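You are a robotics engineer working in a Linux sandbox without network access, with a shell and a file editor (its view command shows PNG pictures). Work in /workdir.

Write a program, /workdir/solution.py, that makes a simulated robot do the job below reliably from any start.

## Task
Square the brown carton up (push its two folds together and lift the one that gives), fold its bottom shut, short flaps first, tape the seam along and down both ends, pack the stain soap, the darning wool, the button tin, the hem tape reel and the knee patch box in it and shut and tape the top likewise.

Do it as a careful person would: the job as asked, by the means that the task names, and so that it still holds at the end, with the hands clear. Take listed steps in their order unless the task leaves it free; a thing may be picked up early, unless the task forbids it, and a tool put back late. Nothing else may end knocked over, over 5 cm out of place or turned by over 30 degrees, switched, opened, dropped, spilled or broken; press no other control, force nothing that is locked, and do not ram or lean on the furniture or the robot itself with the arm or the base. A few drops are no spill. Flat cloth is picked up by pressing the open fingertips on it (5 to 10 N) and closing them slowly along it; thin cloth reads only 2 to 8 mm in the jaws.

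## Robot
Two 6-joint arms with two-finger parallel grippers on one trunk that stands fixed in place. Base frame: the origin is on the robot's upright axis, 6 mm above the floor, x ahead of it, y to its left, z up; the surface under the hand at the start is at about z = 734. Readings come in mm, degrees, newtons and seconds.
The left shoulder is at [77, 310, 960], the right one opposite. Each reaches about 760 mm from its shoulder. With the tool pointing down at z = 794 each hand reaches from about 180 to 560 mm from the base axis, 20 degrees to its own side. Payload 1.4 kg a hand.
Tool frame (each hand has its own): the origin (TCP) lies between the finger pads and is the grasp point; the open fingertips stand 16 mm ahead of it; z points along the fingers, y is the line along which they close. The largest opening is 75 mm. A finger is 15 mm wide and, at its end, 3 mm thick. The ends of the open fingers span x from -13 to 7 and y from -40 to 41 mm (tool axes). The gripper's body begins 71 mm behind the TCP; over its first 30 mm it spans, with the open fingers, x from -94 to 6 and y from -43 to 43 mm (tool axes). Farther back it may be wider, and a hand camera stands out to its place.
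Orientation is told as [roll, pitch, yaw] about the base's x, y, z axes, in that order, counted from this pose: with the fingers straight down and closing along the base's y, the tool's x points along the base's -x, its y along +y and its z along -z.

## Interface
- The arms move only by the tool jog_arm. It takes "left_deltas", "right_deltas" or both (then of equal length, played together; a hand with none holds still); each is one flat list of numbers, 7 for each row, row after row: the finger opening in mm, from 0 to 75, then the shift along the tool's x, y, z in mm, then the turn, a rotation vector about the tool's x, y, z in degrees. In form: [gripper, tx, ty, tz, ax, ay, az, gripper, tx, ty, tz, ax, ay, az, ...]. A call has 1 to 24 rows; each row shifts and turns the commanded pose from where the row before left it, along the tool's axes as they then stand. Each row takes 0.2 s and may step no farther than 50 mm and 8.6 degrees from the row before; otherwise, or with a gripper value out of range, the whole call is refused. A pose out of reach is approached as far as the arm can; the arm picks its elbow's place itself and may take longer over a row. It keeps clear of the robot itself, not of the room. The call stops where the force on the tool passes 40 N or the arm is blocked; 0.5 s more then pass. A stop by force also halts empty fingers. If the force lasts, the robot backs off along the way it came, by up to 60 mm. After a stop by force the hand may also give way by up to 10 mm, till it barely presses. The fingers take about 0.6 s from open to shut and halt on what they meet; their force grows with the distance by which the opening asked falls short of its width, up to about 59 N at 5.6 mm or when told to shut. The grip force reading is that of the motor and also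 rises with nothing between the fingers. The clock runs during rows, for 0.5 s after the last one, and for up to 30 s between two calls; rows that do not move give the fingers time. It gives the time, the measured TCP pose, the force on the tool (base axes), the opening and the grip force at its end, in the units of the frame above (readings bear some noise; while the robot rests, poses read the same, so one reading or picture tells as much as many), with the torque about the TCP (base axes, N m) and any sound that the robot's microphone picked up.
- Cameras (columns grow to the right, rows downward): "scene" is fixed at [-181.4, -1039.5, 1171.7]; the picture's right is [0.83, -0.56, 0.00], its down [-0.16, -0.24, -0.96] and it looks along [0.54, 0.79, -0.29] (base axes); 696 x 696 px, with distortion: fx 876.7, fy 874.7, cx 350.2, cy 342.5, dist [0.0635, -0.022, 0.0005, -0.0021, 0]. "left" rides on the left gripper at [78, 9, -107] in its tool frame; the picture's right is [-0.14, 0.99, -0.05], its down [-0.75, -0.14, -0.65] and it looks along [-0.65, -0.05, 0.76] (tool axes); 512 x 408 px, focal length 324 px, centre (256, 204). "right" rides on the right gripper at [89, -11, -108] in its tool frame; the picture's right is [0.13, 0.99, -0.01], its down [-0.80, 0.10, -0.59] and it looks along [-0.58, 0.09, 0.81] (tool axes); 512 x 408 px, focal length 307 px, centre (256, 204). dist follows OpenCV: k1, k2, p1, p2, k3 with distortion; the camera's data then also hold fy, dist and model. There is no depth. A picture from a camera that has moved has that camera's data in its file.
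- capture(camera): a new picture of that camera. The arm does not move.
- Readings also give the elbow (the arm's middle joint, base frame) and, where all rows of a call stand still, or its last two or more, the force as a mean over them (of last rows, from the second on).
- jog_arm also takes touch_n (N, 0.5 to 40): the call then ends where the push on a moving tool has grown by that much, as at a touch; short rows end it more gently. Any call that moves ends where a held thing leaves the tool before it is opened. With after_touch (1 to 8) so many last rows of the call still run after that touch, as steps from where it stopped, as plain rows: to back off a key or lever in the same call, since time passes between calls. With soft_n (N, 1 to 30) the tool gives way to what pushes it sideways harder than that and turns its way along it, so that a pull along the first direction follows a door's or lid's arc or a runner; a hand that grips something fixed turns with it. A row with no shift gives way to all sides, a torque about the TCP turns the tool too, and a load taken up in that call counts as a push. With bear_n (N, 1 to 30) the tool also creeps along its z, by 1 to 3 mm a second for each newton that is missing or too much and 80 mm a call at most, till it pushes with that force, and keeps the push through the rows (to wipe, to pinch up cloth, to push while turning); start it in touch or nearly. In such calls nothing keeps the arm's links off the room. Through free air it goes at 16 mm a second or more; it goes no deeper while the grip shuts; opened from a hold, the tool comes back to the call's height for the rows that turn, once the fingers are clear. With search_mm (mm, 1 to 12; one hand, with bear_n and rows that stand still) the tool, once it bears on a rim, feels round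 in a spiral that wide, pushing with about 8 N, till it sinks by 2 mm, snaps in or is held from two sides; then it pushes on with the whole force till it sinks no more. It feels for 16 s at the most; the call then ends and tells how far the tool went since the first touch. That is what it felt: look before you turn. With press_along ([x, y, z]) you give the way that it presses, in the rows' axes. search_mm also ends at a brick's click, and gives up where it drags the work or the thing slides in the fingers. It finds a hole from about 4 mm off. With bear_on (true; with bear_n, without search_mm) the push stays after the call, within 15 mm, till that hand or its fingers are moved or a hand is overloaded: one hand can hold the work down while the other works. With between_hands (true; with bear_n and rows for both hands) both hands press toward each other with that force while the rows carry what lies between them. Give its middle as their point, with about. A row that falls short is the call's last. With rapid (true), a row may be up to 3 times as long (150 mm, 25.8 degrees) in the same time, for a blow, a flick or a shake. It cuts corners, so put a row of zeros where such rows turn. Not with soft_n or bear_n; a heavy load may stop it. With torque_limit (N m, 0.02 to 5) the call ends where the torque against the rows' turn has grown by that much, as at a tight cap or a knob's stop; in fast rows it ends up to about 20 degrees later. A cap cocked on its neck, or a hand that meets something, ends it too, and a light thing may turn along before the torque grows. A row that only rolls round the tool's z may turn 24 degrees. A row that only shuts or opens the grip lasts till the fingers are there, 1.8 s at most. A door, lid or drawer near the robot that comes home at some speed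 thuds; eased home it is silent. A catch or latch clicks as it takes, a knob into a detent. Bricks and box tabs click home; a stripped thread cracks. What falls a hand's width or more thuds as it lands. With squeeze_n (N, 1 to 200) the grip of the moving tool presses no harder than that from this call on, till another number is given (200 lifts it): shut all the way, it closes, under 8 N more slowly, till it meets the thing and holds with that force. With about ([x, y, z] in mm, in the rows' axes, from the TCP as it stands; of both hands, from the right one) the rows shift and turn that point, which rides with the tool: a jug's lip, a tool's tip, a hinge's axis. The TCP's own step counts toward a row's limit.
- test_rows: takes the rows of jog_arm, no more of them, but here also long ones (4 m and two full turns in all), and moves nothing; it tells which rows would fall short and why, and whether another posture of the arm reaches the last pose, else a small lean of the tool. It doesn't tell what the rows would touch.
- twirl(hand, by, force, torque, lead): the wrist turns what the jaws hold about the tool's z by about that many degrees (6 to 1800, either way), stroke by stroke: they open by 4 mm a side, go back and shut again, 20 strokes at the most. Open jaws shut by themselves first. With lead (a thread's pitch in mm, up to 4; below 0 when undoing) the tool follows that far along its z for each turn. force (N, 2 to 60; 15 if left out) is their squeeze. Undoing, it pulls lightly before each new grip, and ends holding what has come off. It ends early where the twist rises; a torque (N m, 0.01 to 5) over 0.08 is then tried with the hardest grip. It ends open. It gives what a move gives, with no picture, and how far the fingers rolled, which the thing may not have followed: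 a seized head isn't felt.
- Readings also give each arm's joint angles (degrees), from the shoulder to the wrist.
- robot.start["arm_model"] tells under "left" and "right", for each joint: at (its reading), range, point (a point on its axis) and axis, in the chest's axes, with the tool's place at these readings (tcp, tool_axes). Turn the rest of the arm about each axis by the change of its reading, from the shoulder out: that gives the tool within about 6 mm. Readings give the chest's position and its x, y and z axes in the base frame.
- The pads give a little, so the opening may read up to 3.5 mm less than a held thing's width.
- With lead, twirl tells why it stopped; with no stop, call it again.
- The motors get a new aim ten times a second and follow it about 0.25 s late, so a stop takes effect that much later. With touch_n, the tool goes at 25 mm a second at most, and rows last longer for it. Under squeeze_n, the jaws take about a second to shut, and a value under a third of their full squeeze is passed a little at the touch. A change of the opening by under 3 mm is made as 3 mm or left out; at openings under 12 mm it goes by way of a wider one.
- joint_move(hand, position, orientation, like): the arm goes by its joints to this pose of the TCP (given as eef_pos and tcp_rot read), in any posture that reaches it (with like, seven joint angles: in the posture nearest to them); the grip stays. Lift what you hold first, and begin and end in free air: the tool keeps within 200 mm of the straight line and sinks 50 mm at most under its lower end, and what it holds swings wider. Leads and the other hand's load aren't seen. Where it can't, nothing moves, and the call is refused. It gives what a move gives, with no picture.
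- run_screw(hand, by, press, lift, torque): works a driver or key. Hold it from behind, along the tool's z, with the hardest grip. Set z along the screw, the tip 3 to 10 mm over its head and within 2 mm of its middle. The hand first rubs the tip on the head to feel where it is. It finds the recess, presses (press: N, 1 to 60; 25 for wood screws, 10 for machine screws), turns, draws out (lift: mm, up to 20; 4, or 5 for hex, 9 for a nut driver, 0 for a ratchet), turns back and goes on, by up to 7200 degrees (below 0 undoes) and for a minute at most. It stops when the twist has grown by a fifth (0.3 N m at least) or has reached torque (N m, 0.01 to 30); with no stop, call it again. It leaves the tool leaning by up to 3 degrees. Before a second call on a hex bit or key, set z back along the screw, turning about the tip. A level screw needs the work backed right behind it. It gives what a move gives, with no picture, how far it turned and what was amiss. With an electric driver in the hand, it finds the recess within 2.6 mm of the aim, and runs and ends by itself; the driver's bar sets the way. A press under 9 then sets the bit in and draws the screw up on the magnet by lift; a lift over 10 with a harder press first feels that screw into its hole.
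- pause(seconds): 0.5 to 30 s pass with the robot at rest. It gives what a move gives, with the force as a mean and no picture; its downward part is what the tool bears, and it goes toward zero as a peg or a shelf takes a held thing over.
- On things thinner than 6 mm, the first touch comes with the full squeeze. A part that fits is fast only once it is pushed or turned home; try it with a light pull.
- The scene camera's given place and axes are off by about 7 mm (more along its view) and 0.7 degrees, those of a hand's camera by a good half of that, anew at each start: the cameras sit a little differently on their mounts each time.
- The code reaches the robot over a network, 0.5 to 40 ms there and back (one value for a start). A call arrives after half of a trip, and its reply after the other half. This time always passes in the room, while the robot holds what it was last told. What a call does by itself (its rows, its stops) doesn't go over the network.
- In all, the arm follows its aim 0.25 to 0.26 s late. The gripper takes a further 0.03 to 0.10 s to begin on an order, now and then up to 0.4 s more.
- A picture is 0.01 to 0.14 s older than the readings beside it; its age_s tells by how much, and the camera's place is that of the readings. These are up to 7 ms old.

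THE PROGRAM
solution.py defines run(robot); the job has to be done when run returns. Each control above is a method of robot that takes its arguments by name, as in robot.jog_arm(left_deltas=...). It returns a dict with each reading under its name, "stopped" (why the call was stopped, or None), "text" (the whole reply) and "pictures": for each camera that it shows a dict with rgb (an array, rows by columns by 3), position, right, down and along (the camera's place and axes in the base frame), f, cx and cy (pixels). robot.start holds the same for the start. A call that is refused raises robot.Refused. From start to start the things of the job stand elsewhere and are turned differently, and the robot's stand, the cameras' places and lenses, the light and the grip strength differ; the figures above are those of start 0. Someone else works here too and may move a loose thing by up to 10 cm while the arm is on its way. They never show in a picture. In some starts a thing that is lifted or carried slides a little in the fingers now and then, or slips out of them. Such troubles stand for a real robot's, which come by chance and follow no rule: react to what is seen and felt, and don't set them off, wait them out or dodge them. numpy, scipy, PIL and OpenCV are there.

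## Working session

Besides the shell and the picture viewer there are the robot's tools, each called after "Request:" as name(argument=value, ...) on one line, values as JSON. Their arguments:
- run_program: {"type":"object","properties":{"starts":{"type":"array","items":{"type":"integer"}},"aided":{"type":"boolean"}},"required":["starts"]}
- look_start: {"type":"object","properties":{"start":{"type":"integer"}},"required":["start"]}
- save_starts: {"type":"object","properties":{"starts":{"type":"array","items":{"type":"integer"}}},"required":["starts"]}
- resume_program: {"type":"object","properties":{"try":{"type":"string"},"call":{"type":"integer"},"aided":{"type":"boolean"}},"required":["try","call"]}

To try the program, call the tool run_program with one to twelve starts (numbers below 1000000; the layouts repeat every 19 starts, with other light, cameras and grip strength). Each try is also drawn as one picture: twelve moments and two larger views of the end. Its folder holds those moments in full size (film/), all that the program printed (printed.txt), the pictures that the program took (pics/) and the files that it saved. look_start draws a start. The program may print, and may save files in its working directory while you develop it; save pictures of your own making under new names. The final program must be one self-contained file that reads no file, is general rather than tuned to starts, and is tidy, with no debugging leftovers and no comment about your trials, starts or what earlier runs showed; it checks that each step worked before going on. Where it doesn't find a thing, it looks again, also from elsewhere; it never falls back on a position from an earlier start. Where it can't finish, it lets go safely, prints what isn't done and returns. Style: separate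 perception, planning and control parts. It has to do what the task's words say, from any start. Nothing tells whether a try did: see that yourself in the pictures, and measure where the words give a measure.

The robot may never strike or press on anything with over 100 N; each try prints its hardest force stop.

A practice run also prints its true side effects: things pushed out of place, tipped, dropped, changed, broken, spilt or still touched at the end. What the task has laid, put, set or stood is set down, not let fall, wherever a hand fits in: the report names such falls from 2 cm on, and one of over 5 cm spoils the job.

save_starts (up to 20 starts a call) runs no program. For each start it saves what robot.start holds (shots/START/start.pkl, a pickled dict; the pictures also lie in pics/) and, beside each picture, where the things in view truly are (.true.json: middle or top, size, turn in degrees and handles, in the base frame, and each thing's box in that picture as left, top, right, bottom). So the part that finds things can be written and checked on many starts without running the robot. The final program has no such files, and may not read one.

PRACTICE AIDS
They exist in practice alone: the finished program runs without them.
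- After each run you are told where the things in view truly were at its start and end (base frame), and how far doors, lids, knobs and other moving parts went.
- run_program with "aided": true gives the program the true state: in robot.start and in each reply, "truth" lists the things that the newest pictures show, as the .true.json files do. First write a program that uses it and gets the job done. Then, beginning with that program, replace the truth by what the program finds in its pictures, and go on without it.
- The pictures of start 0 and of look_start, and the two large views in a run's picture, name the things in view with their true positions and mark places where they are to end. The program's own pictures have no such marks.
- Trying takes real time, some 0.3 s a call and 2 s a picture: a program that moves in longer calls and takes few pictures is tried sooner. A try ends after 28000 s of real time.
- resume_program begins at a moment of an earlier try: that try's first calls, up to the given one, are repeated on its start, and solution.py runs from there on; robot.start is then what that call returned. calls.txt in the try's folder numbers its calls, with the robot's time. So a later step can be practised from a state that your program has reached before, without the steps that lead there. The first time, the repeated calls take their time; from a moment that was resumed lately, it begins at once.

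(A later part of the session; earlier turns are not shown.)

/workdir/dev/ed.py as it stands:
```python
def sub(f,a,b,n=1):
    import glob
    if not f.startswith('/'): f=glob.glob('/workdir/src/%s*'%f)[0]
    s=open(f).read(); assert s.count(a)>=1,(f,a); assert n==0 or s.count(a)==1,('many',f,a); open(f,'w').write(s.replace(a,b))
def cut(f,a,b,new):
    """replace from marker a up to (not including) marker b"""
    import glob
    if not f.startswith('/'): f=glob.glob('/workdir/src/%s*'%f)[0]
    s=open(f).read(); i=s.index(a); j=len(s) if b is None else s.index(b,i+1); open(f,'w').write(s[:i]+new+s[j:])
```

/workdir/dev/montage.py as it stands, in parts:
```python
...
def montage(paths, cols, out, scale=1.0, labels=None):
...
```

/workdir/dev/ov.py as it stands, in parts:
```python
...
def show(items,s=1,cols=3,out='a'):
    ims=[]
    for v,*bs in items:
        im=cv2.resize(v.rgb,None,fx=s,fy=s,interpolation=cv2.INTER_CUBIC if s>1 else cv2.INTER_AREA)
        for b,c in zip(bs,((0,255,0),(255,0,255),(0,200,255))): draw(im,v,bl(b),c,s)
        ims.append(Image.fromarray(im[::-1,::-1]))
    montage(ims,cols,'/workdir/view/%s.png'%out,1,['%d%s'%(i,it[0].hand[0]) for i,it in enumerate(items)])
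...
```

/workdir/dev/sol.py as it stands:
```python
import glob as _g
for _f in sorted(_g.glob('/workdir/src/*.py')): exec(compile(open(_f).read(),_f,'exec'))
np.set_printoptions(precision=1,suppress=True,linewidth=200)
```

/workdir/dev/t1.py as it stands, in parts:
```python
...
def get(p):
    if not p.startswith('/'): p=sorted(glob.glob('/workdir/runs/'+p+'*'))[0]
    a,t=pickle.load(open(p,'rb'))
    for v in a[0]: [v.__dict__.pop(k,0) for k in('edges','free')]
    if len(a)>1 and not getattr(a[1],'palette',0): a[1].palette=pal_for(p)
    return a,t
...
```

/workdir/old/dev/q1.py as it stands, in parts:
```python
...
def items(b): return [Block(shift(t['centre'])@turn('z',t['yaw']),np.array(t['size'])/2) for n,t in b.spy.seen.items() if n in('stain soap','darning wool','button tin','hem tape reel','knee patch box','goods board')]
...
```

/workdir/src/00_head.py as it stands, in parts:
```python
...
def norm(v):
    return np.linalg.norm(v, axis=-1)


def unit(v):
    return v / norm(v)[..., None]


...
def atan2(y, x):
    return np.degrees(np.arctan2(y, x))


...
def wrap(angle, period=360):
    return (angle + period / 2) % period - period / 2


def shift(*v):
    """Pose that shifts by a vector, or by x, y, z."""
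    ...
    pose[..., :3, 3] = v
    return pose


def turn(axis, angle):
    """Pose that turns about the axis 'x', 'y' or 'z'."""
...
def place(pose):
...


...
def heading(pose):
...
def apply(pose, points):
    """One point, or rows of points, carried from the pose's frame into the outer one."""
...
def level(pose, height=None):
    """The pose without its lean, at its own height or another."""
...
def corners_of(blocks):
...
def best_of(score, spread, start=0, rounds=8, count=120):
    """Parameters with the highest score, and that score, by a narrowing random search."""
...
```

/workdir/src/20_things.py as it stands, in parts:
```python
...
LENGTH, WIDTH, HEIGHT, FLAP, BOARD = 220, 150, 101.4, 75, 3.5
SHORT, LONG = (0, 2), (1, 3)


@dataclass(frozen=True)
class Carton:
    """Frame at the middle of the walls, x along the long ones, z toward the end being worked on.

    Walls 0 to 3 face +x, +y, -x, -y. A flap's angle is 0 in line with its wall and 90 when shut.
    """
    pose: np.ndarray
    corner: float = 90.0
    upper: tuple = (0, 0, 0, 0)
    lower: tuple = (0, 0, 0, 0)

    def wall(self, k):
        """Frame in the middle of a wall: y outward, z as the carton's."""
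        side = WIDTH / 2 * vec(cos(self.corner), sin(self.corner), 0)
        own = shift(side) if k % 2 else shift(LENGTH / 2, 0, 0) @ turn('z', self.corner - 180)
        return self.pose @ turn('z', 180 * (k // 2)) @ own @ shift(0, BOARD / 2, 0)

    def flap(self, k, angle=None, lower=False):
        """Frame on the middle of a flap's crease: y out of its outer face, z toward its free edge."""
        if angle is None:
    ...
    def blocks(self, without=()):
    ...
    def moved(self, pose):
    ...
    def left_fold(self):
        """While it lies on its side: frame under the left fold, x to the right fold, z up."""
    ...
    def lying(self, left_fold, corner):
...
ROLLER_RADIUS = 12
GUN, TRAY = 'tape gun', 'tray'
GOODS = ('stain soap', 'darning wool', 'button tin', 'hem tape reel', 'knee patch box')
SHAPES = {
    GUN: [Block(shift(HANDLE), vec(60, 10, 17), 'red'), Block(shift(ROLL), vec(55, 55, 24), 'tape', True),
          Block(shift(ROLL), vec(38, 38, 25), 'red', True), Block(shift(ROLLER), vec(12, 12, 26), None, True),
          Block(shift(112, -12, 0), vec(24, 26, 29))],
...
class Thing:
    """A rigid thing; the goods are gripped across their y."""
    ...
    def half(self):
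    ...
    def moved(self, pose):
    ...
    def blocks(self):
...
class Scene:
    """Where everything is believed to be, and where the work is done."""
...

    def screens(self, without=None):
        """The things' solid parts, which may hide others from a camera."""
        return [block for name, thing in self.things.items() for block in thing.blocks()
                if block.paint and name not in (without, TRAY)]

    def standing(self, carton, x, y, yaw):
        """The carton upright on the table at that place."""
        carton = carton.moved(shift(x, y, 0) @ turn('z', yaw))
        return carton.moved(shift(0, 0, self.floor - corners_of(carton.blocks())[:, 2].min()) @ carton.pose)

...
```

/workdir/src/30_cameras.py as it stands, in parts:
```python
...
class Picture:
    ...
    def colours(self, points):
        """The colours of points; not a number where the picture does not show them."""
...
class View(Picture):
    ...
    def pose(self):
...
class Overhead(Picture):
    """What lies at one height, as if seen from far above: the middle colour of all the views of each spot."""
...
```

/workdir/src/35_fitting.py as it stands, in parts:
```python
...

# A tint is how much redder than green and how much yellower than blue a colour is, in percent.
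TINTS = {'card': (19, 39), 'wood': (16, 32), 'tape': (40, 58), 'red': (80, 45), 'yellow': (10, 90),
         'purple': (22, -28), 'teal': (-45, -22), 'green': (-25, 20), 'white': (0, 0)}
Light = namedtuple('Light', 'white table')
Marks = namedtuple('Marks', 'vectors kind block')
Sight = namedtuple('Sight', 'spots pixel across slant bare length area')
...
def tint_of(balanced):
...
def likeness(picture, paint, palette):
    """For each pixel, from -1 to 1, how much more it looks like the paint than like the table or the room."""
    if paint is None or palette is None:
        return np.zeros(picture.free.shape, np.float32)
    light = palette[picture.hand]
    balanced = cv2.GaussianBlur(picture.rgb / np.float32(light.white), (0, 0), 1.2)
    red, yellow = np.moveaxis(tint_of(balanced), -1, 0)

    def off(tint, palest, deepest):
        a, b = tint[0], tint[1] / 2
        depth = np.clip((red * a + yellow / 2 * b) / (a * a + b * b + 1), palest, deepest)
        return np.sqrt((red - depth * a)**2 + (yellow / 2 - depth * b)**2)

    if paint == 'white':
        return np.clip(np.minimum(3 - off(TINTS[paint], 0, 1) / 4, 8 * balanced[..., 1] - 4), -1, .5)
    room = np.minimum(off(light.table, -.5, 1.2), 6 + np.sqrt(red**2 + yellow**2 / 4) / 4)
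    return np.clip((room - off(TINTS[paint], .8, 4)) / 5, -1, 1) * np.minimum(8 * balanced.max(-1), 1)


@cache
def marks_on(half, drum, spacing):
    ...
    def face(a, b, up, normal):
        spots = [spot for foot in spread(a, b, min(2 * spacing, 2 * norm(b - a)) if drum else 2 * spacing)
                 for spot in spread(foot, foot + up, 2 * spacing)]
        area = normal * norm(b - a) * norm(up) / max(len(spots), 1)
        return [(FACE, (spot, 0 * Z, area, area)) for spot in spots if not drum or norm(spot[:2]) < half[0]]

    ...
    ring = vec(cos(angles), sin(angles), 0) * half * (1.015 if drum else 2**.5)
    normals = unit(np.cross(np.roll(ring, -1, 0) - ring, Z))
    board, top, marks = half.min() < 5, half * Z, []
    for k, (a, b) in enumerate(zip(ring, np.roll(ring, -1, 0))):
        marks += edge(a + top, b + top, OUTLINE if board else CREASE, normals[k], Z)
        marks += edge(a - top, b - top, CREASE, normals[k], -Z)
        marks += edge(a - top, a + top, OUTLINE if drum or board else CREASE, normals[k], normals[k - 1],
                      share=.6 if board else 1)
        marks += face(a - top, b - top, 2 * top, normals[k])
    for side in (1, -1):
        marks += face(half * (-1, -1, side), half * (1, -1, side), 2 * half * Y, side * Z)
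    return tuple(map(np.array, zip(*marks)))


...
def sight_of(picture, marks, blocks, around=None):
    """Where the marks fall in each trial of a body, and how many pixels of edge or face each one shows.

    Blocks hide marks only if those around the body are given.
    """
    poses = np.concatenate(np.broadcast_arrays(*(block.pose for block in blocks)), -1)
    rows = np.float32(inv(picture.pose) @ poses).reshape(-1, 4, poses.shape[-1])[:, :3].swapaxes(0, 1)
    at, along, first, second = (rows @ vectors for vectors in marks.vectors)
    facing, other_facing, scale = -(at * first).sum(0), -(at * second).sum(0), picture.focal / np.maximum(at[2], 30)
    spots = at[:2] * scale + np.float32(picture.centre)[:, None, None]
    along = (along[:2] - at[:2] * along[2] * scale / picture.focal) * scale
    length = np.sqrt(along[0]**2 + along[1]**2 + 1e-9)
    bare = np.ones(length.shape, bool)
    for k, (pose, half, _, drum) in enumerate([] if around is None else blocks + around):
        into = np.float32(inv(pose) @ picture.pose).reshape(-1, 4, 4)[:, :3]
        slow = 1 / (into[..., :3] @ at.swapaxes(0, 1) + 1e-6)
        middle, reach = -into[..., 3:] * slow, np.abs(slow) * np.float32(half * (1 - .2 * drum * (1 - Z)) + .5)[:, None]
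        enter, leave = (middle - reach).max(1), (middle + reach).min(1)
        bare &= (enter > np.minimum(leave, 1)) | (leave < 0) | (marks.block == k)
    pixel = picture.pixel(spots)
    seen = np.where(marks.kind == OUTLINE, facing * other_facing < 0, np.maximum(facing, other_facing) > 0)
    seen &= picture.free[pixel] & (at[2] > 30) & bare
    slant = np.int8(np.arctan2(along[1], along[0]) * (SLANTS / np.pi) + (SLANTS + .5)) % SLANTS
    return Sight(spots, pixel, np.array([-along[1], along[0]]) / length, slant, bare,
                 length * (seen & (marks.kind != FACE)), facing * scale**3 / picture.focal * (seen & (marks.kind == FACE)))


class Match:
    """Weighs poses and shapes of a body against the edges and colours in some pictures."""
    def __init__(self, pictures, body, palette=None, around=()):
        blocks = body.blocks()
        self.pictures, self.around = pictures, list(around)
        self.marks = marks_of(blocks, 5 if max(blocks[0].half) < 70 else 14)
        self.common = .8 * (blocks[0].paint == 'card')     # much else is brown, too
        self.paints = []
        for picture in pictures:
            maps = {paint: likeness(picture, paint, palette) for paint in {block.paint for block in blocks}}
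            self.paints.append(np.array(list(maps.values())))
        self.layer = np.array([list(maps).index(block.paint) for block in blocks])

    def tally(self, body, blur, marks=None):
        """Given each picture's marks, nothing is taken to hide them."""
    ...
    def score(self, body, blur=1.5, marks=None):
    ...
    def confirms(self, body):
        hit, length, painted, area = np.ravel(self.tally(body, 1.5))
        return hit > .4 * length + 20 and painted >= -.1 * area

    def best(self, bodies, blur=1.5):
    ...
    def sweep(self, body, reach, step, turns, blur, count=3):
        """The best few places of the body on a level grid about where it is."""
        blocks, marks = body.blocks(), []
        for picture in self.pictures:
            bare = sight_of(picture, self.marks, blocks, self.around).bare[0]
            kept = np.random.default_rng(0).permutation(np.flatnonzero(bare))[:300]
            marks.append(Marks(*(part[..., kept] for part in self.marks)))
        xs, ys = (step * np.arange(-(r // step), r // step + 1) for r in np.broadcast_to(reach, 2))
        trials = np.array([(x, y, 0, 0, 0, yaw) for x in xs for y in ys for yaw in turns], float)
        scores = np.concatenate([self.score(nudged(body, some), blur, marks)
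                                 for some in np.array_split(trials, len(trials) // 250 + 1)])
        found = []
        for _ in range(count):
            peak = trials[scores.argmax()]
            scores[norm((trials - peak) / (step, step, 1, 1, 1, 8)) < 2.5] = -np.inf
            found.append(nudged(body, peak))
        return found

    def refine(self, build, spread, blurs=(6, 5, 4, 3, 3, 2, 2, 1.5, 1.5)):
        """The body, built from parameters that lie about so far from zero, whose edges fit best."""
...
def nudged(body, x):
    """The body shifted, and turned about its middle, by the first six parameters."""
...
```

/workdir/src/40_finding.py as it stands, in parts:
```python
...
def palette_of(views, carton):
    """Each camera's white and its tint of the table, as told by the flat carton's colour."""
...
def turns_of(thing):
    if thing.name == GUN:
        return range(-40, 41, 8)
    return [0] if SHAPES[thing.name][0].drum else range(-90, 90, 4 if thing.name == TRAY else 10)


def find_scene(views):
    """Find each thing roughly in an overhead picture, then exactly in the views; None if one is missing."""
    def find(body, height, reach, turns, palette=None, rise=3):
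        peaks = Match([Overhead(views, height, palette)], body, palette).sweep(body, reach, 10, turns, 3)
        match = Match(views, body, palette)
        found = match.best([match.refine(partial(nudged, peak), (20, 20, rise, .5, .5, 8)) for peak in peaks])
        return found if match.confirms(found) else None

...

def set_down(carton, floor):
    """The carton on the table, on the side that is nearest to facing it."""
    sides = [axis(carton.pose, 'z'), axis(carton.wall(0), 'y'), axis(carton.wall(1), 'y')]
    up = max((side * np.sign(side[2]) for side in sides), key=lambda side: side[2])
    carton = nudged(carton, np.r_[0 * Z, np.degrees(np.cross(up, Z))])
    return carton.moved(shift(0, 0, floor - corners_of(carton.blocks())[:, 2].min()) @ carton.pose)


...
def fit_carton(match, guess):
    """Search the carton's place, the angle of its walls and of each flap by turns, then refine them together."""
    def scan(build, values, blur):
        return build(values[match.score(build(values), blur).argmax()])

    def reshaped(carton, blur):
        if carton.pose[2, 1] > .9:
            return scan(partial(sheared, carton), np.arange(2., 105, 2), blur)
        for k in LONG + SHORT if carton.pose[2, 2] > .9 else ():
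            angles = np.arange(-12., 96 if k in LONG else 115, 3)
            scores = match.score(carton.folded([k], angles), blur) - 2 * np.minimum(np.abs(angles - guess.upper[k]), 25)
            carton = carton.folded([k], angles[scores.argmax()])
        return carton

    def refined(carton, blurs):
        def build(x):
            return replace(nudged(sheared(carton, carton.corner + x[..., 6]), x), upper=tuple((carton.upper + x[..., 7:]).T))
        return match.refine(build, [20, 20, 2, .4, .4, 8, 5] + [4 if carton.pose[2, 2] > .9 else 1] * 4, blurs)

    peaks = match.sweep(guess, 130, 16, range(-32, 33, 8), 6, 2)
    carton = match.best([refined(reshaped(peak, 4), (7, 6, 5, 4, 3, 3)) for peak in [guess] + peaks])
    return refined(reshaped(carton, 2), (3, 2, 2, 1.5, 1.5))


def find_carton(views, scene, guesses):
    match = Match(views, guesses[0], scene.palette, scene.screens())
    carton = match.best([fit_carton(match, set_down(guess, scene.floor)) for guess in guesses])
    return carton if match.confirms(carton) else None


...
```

```bash
cd /workdir && cat > dev/x5.py <<'E'
from ed import *
sub('35','''    bare = np.ones(length.shape, bool)
''','''    bare = np.where(marks.kind == OUTLINE, facing * other_facing < 0, np.maximum(facing, other_facing) > 0)
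''')
sub('35','''    seen = np.where(marks.kind == OUTLINE, facing * other_facing < 0, np.maximum(facing, other_facing) > 0)
    seen &= picture''','''    seen = picture''')
cut('35','        blocks, marks = body.blocks(), []','            marks.append(Marks','''        turned, marks = body.moved(body.pose).blocks(), []
        turned = nudged(body, vec(0, 0, 0, 0, 0, turns)).blocks()
        for picture in self.pictures:
            bare = sight_of(picture, self.marks, turned, self.around).bare.mean(0) > .3
            kept = np.random.default_rng(0).permutation(np.flatnonzero(bare))[:200]
'''.replace("        turned, marks = body.moved(body.pose).blocks(), []\n        turned = nudged(body, vec(0, 0, 0, 0, 0, turns)).blocks()","        turned, marks = nudged(body, vec(0, 0, 0, 0, 0, turns)).blocks(), []"))
sub('35','hit > .4 * length + 20','hit > .52 * length + 20')
cut('40','    def find(body','def set_down','''    def find(body, heights, reach, turns, palette=None, rise=3):
        match, found = Match(views, body, palette), []
        for height in heights:
            overhead = Match([Overhead(views, height, palette)], body, palette)
            top = corners_of(body.blocks())[:, 2].max()
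            for peak in overhead.sweep(body.moved(shift(0, 0, height - top) @ body.pose), reach, 10, turns, 3):
                found.append(overhead.refine(partial(nudged, peak), (10, 10, .1, .1, .1, 5), (3, 2, 2)))
        body = match.refine(partial(nudged, match.best(found, 3)), (20, 20, rise, .5, .5, 8))
        return body if match.confirms(body) else None

    flat = Carton(np.eye(4)).lying(shift(470, 25, 0) @ turn('z', -90), 2)
    carton = find(flat, TABLE_AT_MOST - vec(12, 21, 30), (150, 250), np.arange(-44, 45, 4), rise=15)
    if not carton:
        return None
    floor, palette = carton.pose[2, 3] - flat.pose[2, 3], palette_of(views, carton)
    tray, gun = Thing(TRAY, shift(460, carton.left_fold[1, 3] + 160, 0)), Thing(GUN, shift(460, -530, 0))
    things = {TRAY: find(tray, [floor + 6], 130, turns_of(tray)),
              GUN: find(gun, [floor + 56], 160, turns_of(gun), palette)}
    for name in GOODS if things[TRAY] else ():
        thing = Thing(name, level(things[TRAY].pose))
        things[name] = find(thing, [thing.pose[2, 3] + 3 + 2 * thing.half[2]], (160, 130), turns_of(thing), palette)
    return Scene(floor, carton, things, palette) if all(things.values()) else None


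''')
sub('40','return range(-40, 41, 8)','return np.arange(-48, 49, 6)')
sub('40','else range(-90','else np.arange(-90')
sub('40','range(-32, 33, 8)','np.arange(-32, 33, 8)')
E
dev/py dev/x5.py
(dev/py dev/t1.py '*/d_*find_scene' > /tmp/o1 2>&1 & dev/py dev/t1.py '05[379]*/d_*find_thing' > /tmp/o2 2>&1; wait); cat /tmp/o1; cat /tmp/o2 | cut -c3- | paste - - 
```

```text
049:0/062 14.1s [-4 12 -5] y1 88%/9572 c0; tray[-9 10 -3]y1 88%/7079 c0; gun[1 13 -7]y1 72%/6112 c77; soap[-10 12 -5]y1 83%/3415 c98; wool[-8 10 -2]y1 80%/4021 c12; tin[-8 8 -2] 72%/2217 c27; reel[-10 10 -4] 80%/2574 c11; box[-10 8 -1]y1 72%/2833 c78
049:1/060 5.8s [-67 -133 -3] y-1 44%/5566 c0 REJ
049:2/062 13.6s [-9 -1 0] y0 89%/9112 c0; tray[-8 0 -2]y1 85%/7923 c0; gun[-8 1 -1]y1 67%/5932 c52; soap[-8 0 -2]y-0 82%/3501 c81; wool[-8 0 -1]y-1 71%/4271 c6; tin[-8 0 -1] 77%/2792 c35; reel[-7 0 -2] 79%/2718 c5; box[-8 0 -4]y-1 78%/2733 c71
050:3/059 13.2s [-18 -7 1] y-1 84%/8362 c0; tray[-12 -8 -1]y-1 89%/7677 c0; gun[-25 -1 0]y-6 68%/2507 c19; soap[-11 -10 -3]y-1 76%/3117 c96; wool[-13 -8 -2]y-1 78%/3562 c19; tin[-12 -6 -2] 79%/2386 c50; reel[-12 -8 -1] 80%/2566 c6; box[-12 -6 0]y-1 71%/3518 c61
050:4/060 14.1s [-8 9 1] y1 90%/9782 c0; tray[-11 9 1]y1 91%/6360 c0; gun[-4 9 -1]y1 70%/6499 c89; soap[-11 10 -1]y-0 78%/3199 c62; wool[-11 9 1]y1 83%/4098 c29; tin[-11 8 0] 74%/1980 c11; reel[-12 9 1] 85%/1931 c13; box[-13 8 1]y1 80%/2622 c55
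050:5/060 14.8s [-30 -147 -2] y-0 52%/7214 c0; tray[-8 -1 -7]y0 89%/8044 c0; gun[-9 3 -10]y2 68%/5236 c72; soap[-8 -2 -6]y1 81%/3276 c87; wool[-7 -2 -7]y-0 77%/5190 c41; tin[-8 -1 -5] 77%/2129 c18; reel[-8 -1 -8] 76%/2843 c5; box[-8 -1 -11]y-1 82%/3962 c69
050:7/060 14.6s [0 1 -3] y0 91%/9583 c0; tray[0 1 -4]y-0 91%/8026 c0; gun[1 2 -7]y1 71%/6373 c91; soap[1 1 -3]y0 83%/2842 c85; wool[0 1 -5]y0 77%/4825 c46; tin[0 2 -3] 77%/2843 c11; reel[1 0 -4] 80%/2586 c10; box[1 1 -7]y-0 78%/3328 c71
3:7/269 0.4s gun[3 3 -8]y1 76%/901 c96	7:7/380 0.4s soap[0 2 -2]y1 80%/456 c99
7:7/402 0.4s soap[0 1 -3]y-0 83%/399 c78	7:7/404 0.4s wool[2 0 -5]y1 76%/495 c65
7:7/428 0.4s wool[1 0 -4]y-0 87%/341 c28	7:7/430 0.1s tin[1 0 -3] 83%/310 c37
7:7/468 0.1s tin[2 -2 3] 0%/0 c0 REJ	7:7/470 0.1s reel[0 0 -3] 90%/291 c12
7:7/500 0.1s reel[-7 18 4] 0%/0 c0 REJ	7:7/502 0.3s box[1 0 -5]y0 81%/361 c87
7:7/523 0.3s box[1 0 -2]y0 72%/422 c79	7:7/546 0.1s box[5 5 -1]y0 0%/0 c0 REJ
9:7/389 0.3s soap[0 1 -2]y0 80%/454 c99	9:7/413 0.2s soap[6 1 -1]y-4 0%/0 c0 REJ
9:7/417 0.4s wool[2 0 -5]y1 72%/498 c64	9:7/435 0.4s wool[2 0 -3]y0 85%/503 c59
9:7/459 0.4s wool[-2 1 0]y-0 75%/411 c24	9:7/461 0.1s tin[1 0 -3] 73%/310 c44
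9:7/482 0.1s tin[4 3 13] 0%/0 c0 REJ	9:7/484 0.1s reel[1 0 -2] 88%/291 c8
9:7/503 0.1s reel[1 1 -1] 86%/292 c13	9:7/528 0.1s reel[-2 -1 1] 79%/292 c13
9:7/530 0.3s box[1 0 -6]y-0 81%/360 c88	9:7/550 0.3s box[1 0 -3]y1 77%/328 c91
9:7/573 0.1s box[4 0 4]y0 0%/0 c0 REJ	9:7/693 0.3s gun[5 1 -11]y2 80%/1266 c98
```

```bash
cd /workdir && cat > dev/x4.py <<'E'
from t1 import *
D={}
for p in sorted(glob.glob('/workdir/runs/*/d_*_find_scene.pkl')):
    (V,),S=get(p);c=Match(V,S.carton).refine(partial(nudged,S.carton),(20,20,5,.5,.5,8),(12,10,8,6,4,3,2,1.5));pal=palette_of(V,c)
    if p.split('start')[1][0] in '15':
        m=Match([Overhead(V,749)],c);print(I(m.tally(c,3)),I(m.tally(c.moved(c.pose@shift(150,0,0)),3)),I(place(c.pose)),heading(c.pose))
        flat=Carton(np.eye(4)).lying(shift(470,25,740)@turn('z',-90),2);print([(I(place(q.pose)),heading(q.pose),I(m.tally(q,3))) for q in m.sweep(flat,(150,250),10,np.arange(-44,45,4),3)])
    for n,b in S.things.items():
        b=b.moved(shift(place(c.pose)-place(S.carton.pose))@b.pose);m=Match(V,b,pal,S.screens(n));b=m.refine(partial(nudged,b),(10,10,3,.5,.5,8));B=b.blocks()
        for v in V:
            s=sight_of(v,m.marks,B,m.around);col=v.rgb[s.pixel][0]/pal[v.hand].white;t=np.c_[tint_of(col),100*col.max(1)];top=m.marks.vectors[2].reshape(-1,4,len(t))[:,2].sum(0)>0
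            for i in np.flatnonzero(s.area[0]): D.setdefault((B[m.marks.block[i]].paint,bool(top[i])),[]).append(t[i])
for k,t in sorted(D.items()):
    t=np.array(t);a=atan2(t[:,1]/2,t[:,0]);a0=atan2(TINTS[k[0]][1]/2,TINTS[k[0]][0]);P=(10,30,50,70,90)
    print(k,len(t),'a0 %d'%a0,I(np.percentile(wrap(a-a0),P)),'sat',I(np.percentile(np.hypot(t[:,0],t[:,1]/2),P)),'lum',I(np.percentile(t[:,2],P)))
it=[]
for p in '053_start7/d_0269 059_start7/d_0693 059_start7/d_0695 059_start7/d_0711 059_start7/d_0399 059_start7/d_0471 059_start7/d_0514 059_start7/d_0561'.split():
    a,t=get(p);it+=[(v,a[2]) for v in a[0]]
show(it,1.1,3)
E
dev/py dev/x4.py
```

```text
[566 731 0 23481] [351 685 0 23150] [417 -243 737] -117.68363899745947
[('[410 -240 746]', np.float64(-117.99999999999999), '[642 739 0 23506]'), ('[390 -280 746]', np.float64(-117.99999999999999), '[420 739 0 23507]'), ('[360 -340 746]', np.float64(-117.99999999999999), '[379 710 0 23341]')]
[667 732 0 23501] [381 732 0 23503] [450 -192 747] -97.57623365395088
[('[450 -190 746]', np.float64(-98.0), '[650 739 0 23505]'), ('[440 -250 746]', np.float64(-98.0), '[419 739 0 23506]'), ('[430 -340 746]', np.float64(-98.0), '[388 739 0 23508]')]
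('green', False) 1789 a0 158 [-64 -35 -20 -9 0] sat [23 34 40 47 56] lum [14 18 21 25 32]
('green', True) 2637 a0 158 [1 6 10 14 25] sat [17 25 32 43 57] lum [55 63 71 83 110]
('purple', False) 4408 a0 -32 [-4 7 14 25 46] sat [20 27 31 35 42] lum [14 19 24 28 36]
('purple', True) 3309 a0 -32 [-75 -34 -14 -8 -2] sat [9 13 20 34 43] lum [61 71 81 104 141]
('red', False) 1906 a0 15 [-2 1 3 7 12] sat [22 49 76 92 105] lum [41 49 55 60 71]
('red', True) 2768 a0 15 [-5 -2 0 3 8] sat [54 73 83 90 101] lum [63 79 86 91 98]
('tape', True) 1686 a0 35 [0 6 9 13 18] sat [29 44 51 56 64] lum [63 81 87 92 97]
('teal', False) 1625 a0 -166 [-153 -146 -141 -76 -8] sat [10 17 22 27 39] lum [19 26 31 36 47]
('teal', True) 2225 a0 -166 [-5 -1 1 3 7] sat [22 38 52 63 76] lum [51 61 66 72 89]
('white', False) 2030 a0 0 [-87 6 15 30 53] sat [3 8 18 35 55] lum [21 28 35 47 73]
('white', True) 1869 a0 0 [-170 -136 -123 -83 153] sat [2 3 4 5 7] lum [92 109 115 121 128]
('wood', True) 3745 a0 45 [-9 -2 1 5 12] sat [18 20 22 23 29] lum [38 53 58 62 69]
('yellow', False) 2830 a0 77 [-13 -6 -2 2 6] sat [37 51 61 78 112] lum [27 33 38 46 60]
('yellow', True) 2884 a0 77 [-2 2 4 6 9] sat [27 42 50 60 96] lum [74 95 105 110 116]
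```

View /workdir/view/a.png

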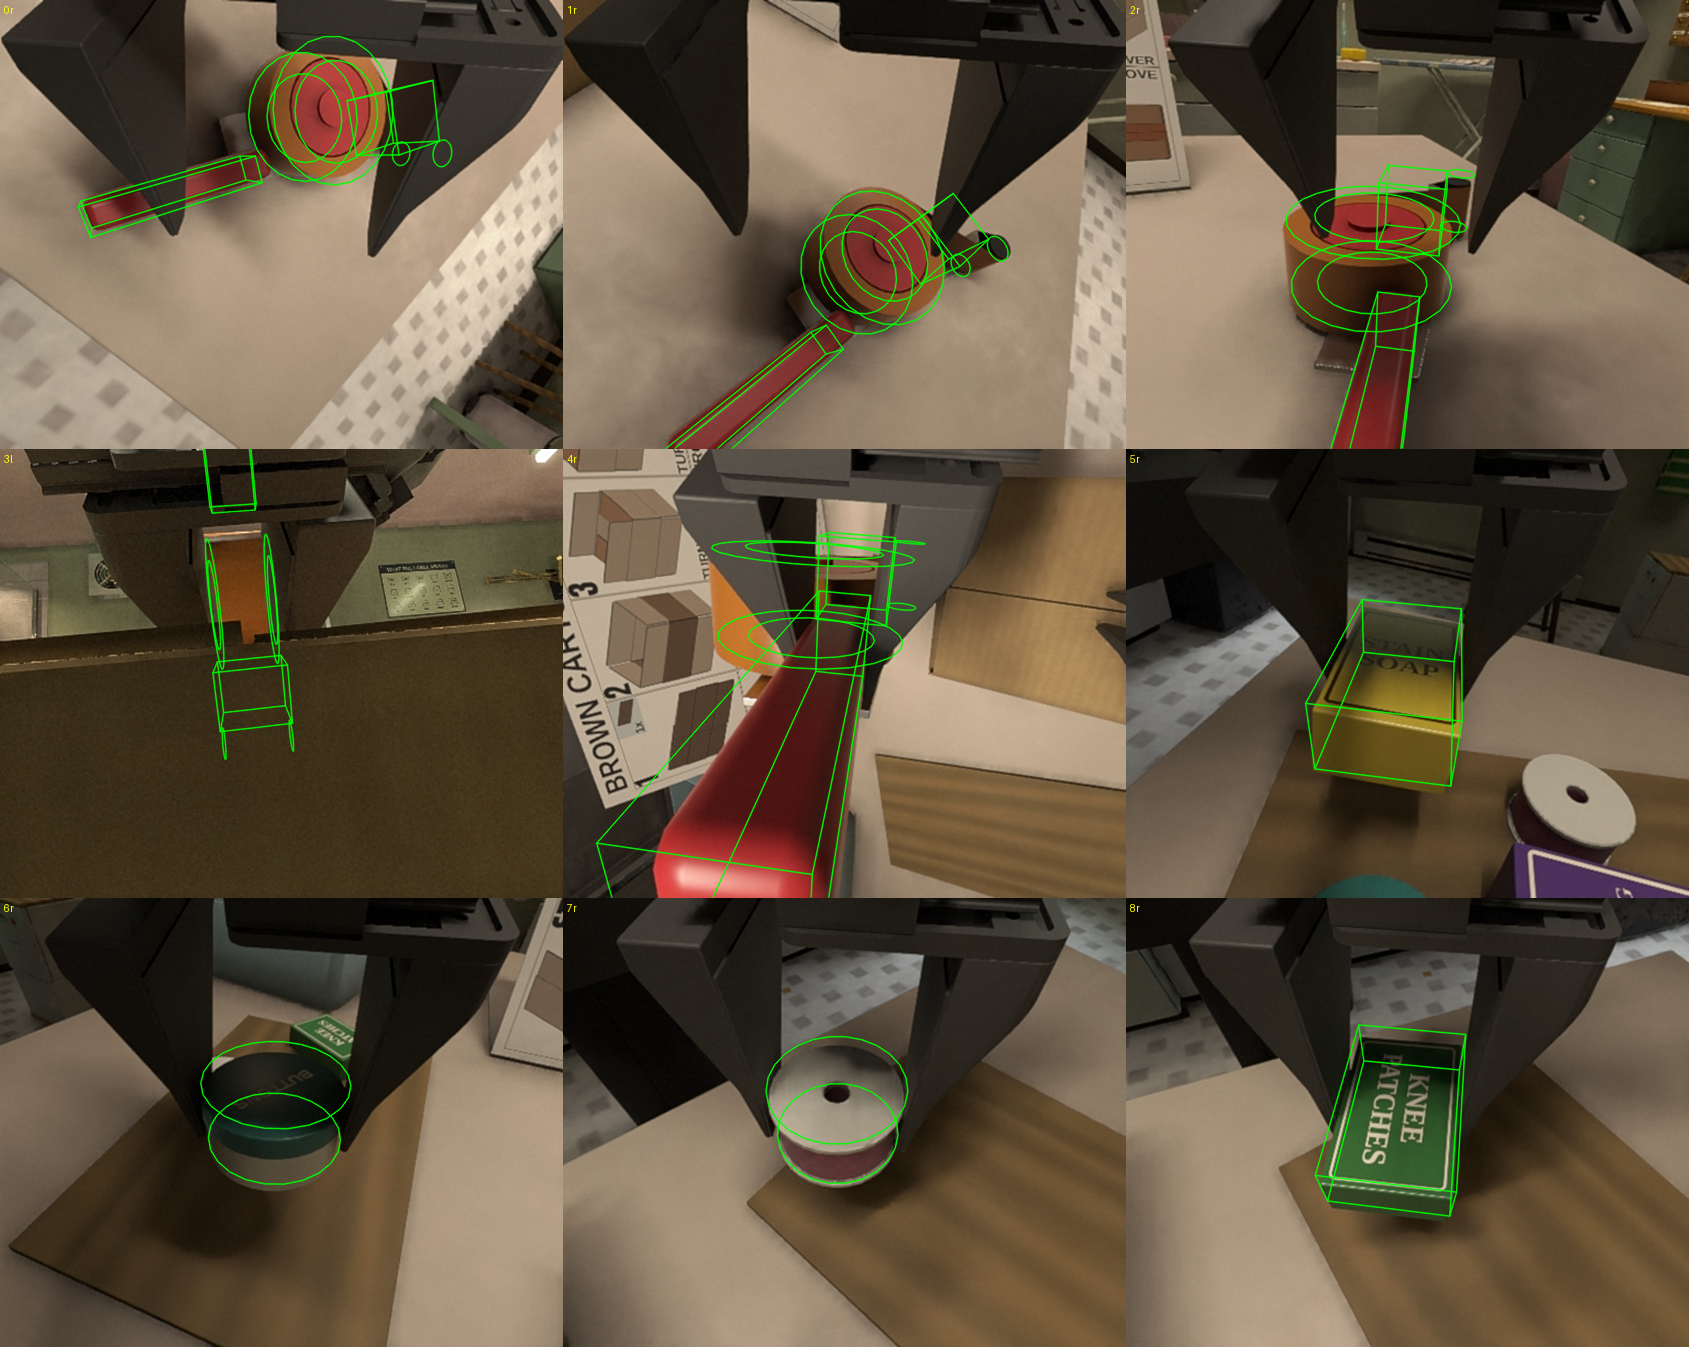

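```bash
cd /workdir && cat > dev/x5.py <<'E'
from ed import *
cut('35','# A tint is','Light =','''# A tint is how much redder than green and how much yellower than blue a colour is, in percent.
# Each paint has its palest tint, and how far its hue may stray.
PAINTS = {'card': (15, 31, .25), 'wood': (13, 26, .25), 'tape': (28, 50, .25), 'red': (50, 28, .2),
          'yellow': (6, 70, .2), 'purple': (10, -19, .5), 'teal': (-26, -14, .15), 'green': (-20, 9, .2)}
''')
cut('35',"    if paint == 'white':",'@cache','''    if paint == 'white':
        return np.clip(np.minimum(3 - off((0, 0), 0, 0) / 4, 8 * balanced[..., 1] - 3), -1, .5)
    room = np.minimum(off(light.table, -.5, 1.2), 6 + PAINTS[paint][2] * off((0, 0), 0, 0))
    return np.clip((room - off(PAINTS[paint], 1, 6)) / 5, -1, 1) * np.minimum(8 * balanced.max(-1), 1)


''')
sub('35','''spread(a, b, min(2 * spacing, 2 * norm(b - a)) if drum else 2 * spacing)
                 for spot''','''spread(a, b, 2 * spacing) for spot''')
sub('35','marks += face(a - top, b - top, 2 * top, normals[k])','marks += [] if drum else face(a - top, b - top, 2 * top, normals[k])')
sub('35',"self.common = .8 * (blocks[0].paint == 'card')     #","self.common = .8 if palette and blocks[0].paint == 'card' else 0     #")
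sub('20',"vec(60, 10, 17), 'red'), Block(shift(ROLL), vec(55, 55, 24)","vec(60, 9.5, 16), 'red'), Block(shift(ROLL), vec(54, 54, 23)")
sub('20',"vec(38, 38, 25)","vec(37, 37, 24)")
cut('40','def find_carton',None,'''def tape_shares(views, scene, carton):
    """How much of the way down the far end, along the seam and down the near end shows tape; 1 where it is hidden."""
    def deepness(view, points):
        return tint_of(view.colours(points) / scene.palette[view.hand].light_white) @ (1, .3)

    ends = [(vec(side * (LENGTH / 2 + BOARD), 0, np.linspace(-26, -8, 10)), side * X) for side in (-1, 1)]
    shares = []
    for line, normal in (ends[0], (vec(np.linspace(-100, 100, 21), 0, 0), Z), ends[1]):
        seen = []
        for view in views:
            if unit(apply(inv(carton.lid), place(view.pose)) - line[0]) @ normal > .3:
                on, off = (deepness(view, apply(carton.lid, line[:, None] + vec(0, np.r_[ys, -ys], 0))).mean(1)
                           for ys in (np.arange(6, 13), np.arange(45, 59, 2)))
                seen.append(np.round(np.nanpercentile(on - off, (20,50))))
        shares.append(seen)
    return shares


def find_carton(views, scene, guesses):
    match = Match(views, guesses[0], scene.palette, scene.screens())
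    carton = match.best([fit_carton(match, set_down(guess, scene.floor)) for guess in guesses])
    return carton if match.confirms(carton) else None


def find_thing(views, scene, guess):
    match = Match(views, guess, scene.palette, scene.screens(guess.name))
    guess = guess.moved(level(guess.pose))
    peaks = match.sweep(guess, 125, 10 if guess.name == GUN else 7, turns_of(guess), 4)
    thing = match.best([match.refine(partial(nudged, peak), (10, 10, 2, .4, .4, 8)) for peak in [guess] + peaks])
    return thing if match.confirms(thing) else None


def find_held(views, scene, guess):
    """Between the fingers, a thing can only slide and turn in the plane of the pads."""
    def slid(x):
        return guess.moved(guess.pose @ shift(guess.handle + x[..., :3]) @ turn('y', x[..., 3]) @ shift(-guess.handle))

    match = Match(views, guess, scene.palette)
    spread = vec(5, .7, 4, 4)
    first = best_of(lambda x: match.score(slid(x), 4) - 10 * ((x / spread)**2).sum(1), spread, rounds=3, count=80)[0]
    found = match.refine(lambda x: slid(first + x), spread / 2, (4, 3, 3, 2, 2))
    return found if match.confirms(found) else None


def still_there(views, scene, body):
    """Whether the pictures do not speak against the body's being where it is believed to be."""
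    match = Match(views, body, scene.palette, scene.screens(body.name))
    found = match.refine(partial(nudged, body), (6, 6, 2, .5, .5, 3), (9, 8, 7, 6, 5, 4, 3, 3))
    hit, length, painted, area = np.ravel(match.tally(found, 3))
    away = norm(corners_of(found.blocks()) - corners_of(body.blocks())).mean()
    return '%.0f:%d/%d:%d'%(away,100*hit/(length+1),length,100*painted/(area+1))
'''.replace('light_white','white'))
cut('20','    def screens(','    def standing','''    def screens(self, without=CARTON):
        """The solid parts that may hide something from a camera."""
        return [block for body in (self.carton, *self.things.values()) for block in body.blocks()
                if block.paint and body.name not in (without, TRAY)]

''')
sub('20',"SHORT, LONG = (0, 2), (1, 3)\n","SHORT, LONG = (0, 2), (1, 3)\nCARTON, GUN, TRAY = 'carton', 'tape gun', 'tray'\n")
sub('20',"GUN, TRAY = 'tape gun', 'tray'\nGOODS","GOODS")
sub('20',"    lower: tuple = (0, 0, 0, 0)\n","    lower: tuple = (0, 0, 0, 0)\n    name = CARTON\n")
E
dev/py dev/x5.py
cat > dev/x4.py <<'E'
from t1 import *
import warnings;warnings.simplefilter('ignore')
rng=np.random.default_rng(0)
for p in sorted(glob.glob('/workdir/runs/05[039]_start7/d_*still*')):
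    (V,S,b),t=get(p);b=nudged(b,vec(2,0,-4,0,0,0));a=rng.uniform(0,360)
    print(p.split('/')[-1][3:6],b.name[:4],*(still_there(V,S,nudged(b,d*vec(cos(a),sin(a),0,0,0,0))) for d in(0,15,40)),end=' | ')
print()
for p in '053_start7/d_0342_find 059_start7/d_0761_find 059_start7/d_0691'.split():
    a,t=get(p);print(tape_shares(a[0],a[1],nudged(t,vec(2,0,-4,0,0,0))))
E
dev/py dev/x4.py; dev/py dev/t1.py '05[379]*/d_*find_held' | cut -c3- | paste - -; grep -h held runs/059_start7/log.txt | awk '$1>700' | grep -o "held\[.*\]" | awk 'NR%4==0' | tr '\n' ' '
```

```text
065 cart 3:91/1641:99 14:91/1618:99 39:44/1602:73 | 097 cart 3:90/945:99 14:90/946:99 11:33/956:74 | 127 cart 3:91/1161:99 15:91/1188:99 18:19/1167:64 | 144 cart 3:94/827:99 15:95/822:99 4:42/912:83 | 174 cart 1:90/1031:99 13:83/939:99 12:42/591:95 | 204 cart 2:89/1086:99 15:89/1088:99 24:33/793:99 | 200 cart 2:76/1819:89 15:75/1787:89 28:31/1922:91 | 218 cart 1:92/1660:99 15:65/1772:99 19:37/1101:20 | 230 cart 3:91/1473:98 13:70/1600:74 11:39/1594:28 | 245 cart 3:88/2213:99 15:88/2213:99 8:33/2352:77 | 271 tape 5:85/1098:99 4:40/894:-12 26:22/1042:-82 | 281 cart 3:77/931:87 13:77/931:87 33:75/946:81 | 348 cart 3:91/1519:99 14:91/1520:99 19:36/1459:76 | 377 cart 2:93/2065:99 15:93/2064:99 13:48/2165:93 | 392 stai 6:94/527:99 3:60/456:77 13:65/290:89 | 419 darn 4:93/538:72 15:93/539:69 3:28/567:-34 | 439 darn 5:82/527:56 6:20/489:6 17:50/461:-98 | 464 butt 4:93/444:90 13:92/445:89 1:3/331:-52 | 486 hem  1:95/394:42 7:13/432:-37 0:0/435:-75 | 507 hem  2:95/399:42 13:95/398:42 10:5/348:-86 | 533 knee 5:96/584:86 15:93/461:83 13:33/526:-83 | 554 knee 5:94/443:72 7:36/433:6 6:27/615:-97 | 580 cart 4:76/1610:94 15:60/1611:94 25:17/1258:85 | 605 cart 2:89/2107:91 15:86/2113:91 7:14/1668:49 | 630 cart 1:86/2121:97 14:86/2122:97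 34:58/2164:96 | 642 cart 3:81/1351:96 12:85/1354:96 17:11/1430:51 | 656 cart 2:91/2071:93 12:85/2029:94 19:46/1784:75 | 670 cart 3:89/2042:91 15:89/2041:91 15:40/2018:60 | 695 tape 4:85/1107:99 4:35/913:-6 12:19/929:-63 | 704 cart 4:71/889:73 14:66/885:79 25:36/775:36 | 
[[], [array([34., 35.]), array([38., 39.])], []]
[[], [array([35., 37.]), array([38., 40.])], [array([-3., -1.])]]
[[], [array([-1., -0.]), array([-12.,  -9.])], [array([-1., -0.])]]
3:7/288 0.3s gun[-3 -2 3]y5 44%/770 c73 REJ	7:7/390 0.1s soap[0 1 -3]y0 79%/492 c45
7:7/415 0.1s wool[1 2 -5]y1 24%/570 c61 REJ	7:7/440 0.1s tin[4 2 -6] 90%/364 c-14 REJ
7:7/441 0.1s tin[1 0 -4] 67%/368 c-27 REJ	7:7/442 0.1s tin[2 1 -4] 76%/364 c-29 REJ
7:7/443 0.1s tin[2 2 -5] 75%/370 c-31 REJ	7:7/451 0.1s tin[1 5 -7] 40%/398 c-4 REJ
7:7/457 0.1s tin[-1 8 -3] 38%/411 c-4 REJ	7:7/481 0.1s reel[1 2 -6] 87%/295 c-59 REJ
7:7/489 0.1s reel[5 12 13] 20%/284 c4 REJ	7:7/534 0.1s box[2 1 -7]y-0 86%/446 c43
9:7/399 0.1s soap[1 0 -3]y-1 65%/512 c53	9:7/446 0.1s wool[1 1 -3]y-0 62%/540 c43
9:7/471 0.1s tin[3 2 -6] 86%/368 c-26 REJ	9:7/514 0.1s reel[0 1 -5] 88%/326 c24
9:7/561 0.1s box[1 0 -5]y-0 77%/437 c61	9:7/711 0.3s gun[-3 -3 3]y1 51%/822 c82 REJ
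held[0 0 0] held[0 1 0] held[0 0 -1] held[0 0 -1] held[1 1 -2] held[2 2 -3] held[2 1 -3] held[1 1 -4] held[5 -3 6] 
```

```bash
cd /workdir && cat > dev/x4.py <<'E'
from t1 import *
ims=[]
for p in '053_start7/d_0342_find 059_start7/d_0374 059_start7/d_0387 059_start7/d_0602 059_start7/d_0665 059_start7/d_0761_find'.split():
    a,t=get(p);c=nudged(t,vec(2,0,-4,0,0,0))
    for v in a[0]:
        for k in SHORT:
            W=c.wall(k)
            if unit(apply(inv(W),place(v.pose)))[1]>.1:
                r,u=np.mgrid[70:-70:-.5,-85:85:.5];im=np.nan_to_num(v.colours(apply(W,vec(u,2,r*np.sign(W[2,2])))));ims.append((Image.fromarray(np.uint8(255*(im/np.percentile(im,97)).clip(0,1)**.7)),p[13:17]+v.hand[0]+' wall%d'%k))
montage([i for i,_ in ims],5,'/workdir/view/a.png',1,[l for _,l in ims])
E
dev/py dev/x4.py; grep -n "^Roll\b\|^Roll =" -A24 src/55_plans.py
```

```text
332:Roll = namedtuple('Roll', 'along up lean press draw', defaults=(None,))
333-READY = Roll(-142, -5, 24, 0)
334-UP_FAR_END = [Roll(-138, -38, 20, 0), Roll(-OFF_END, -38, 19, 1), Roll(-OFF_END, -38, 19, 5.5),
335-              Roll(-OFF_END, -29, 19, 5.5, 90), Roll(-OFF_END, -20, 20, 5.5, 90), Roll(-OFF_END, -10, 21, 5, 90)]
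336-ONTO_LID = [Roll(-OFF_END, 5, 23, 0, 90), Roll(-120, 22, 26, 0, 80), Roll(-108, 24, 28, 0, 45),
337-            Roll(-103, 12, 30, 2, 0), Roll(-100, 12, 30, 8, 0), Roll(-85, 12, 32, 9, 0), Roll(-70, 12, 34, 9, 0),
338-            Roll(-70, 12, 34, 9)]
339-ALONG_SEAM = [Roll(along, 12, 40 + along / 12, 9, 0) for along in (-55, -30, 0, 30, 60, 85, 100)]
340-DOWN_NEAR_END = [Roll(106, 12, 50, 6, 0), Roll(120, 12, 50, 0, 0), Roll(134, 4, 50, 0, -30), Roll(135, -8, 50, 0, -60),
341-                 Roll(OFF_END, -12, 50, 2, -90), Roll(OFF_END, -15, 50, 5.5, -90), Roll(OFF_END, -30, 49, 5.5, -90),
342-                 Roll(OFF_END, -42, 47, 5.5, -90)]
343-CUTTING = [Roll(OFF_END, up, lean, 5, -90) for up, lean in ((-46, 41), (-49, 34), (-52, 26), (-54, 18))]
344-
345-
346-def plan_gun_way(scene, tool):
347-    """The right hand's way up from the lying gun."""
348-    return way_out(room(scene, 'right', GUN_OPENING, BUT_PADS, GUN), tool, Z, (35, 45))
349-
350-
351-def plan_gun_pick(scene, gun):
352-    return Pick('right', plan_gun_way(scene, gun.pose @ GUN_GRIP), GUN_GRIP, GUN_OPENING)
353-
354-
355-def gun_at(lid, roll):
356-    return lid @ shift(roll.along, 0, roll.up) @ turn('y', roll.lean) @ frame(0 * Z, Y, -Z) @ shift(-ROLLER)/workdir/dev/x4.py:9: RuntimeWarning: invalid value encountered in divide
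  r,u=np.mgrid[70:-70:-.5,-85:85:.5];im=np.nan_to_num(v.colours(apply(W,vec(u,2,r*np.sign(W[2,2])))));ims.append((Image.fromarray(np.uint8(255*(im/np.percentile(im,97)).clip(0,1)**.7)),p[13:17]+v.hand[0]+' wall%d'%k))
/workdir/dev/x4.py:9: RuntimeWarning: invalid value encountered in cast
  r,u=np.mgrid[70:-70:-.5,-85:85:.5];im=np.nan_to_num(v.colours(apply(W,vec(u,2,r*np.sign(W[2,2])))));ims.append((Image.fromarray(np.uint8(255*(im/np.percentile(im,97)).clip(0,1)**.7)),p[13:17]+v.hand[0]+' wall%d'%k))
```

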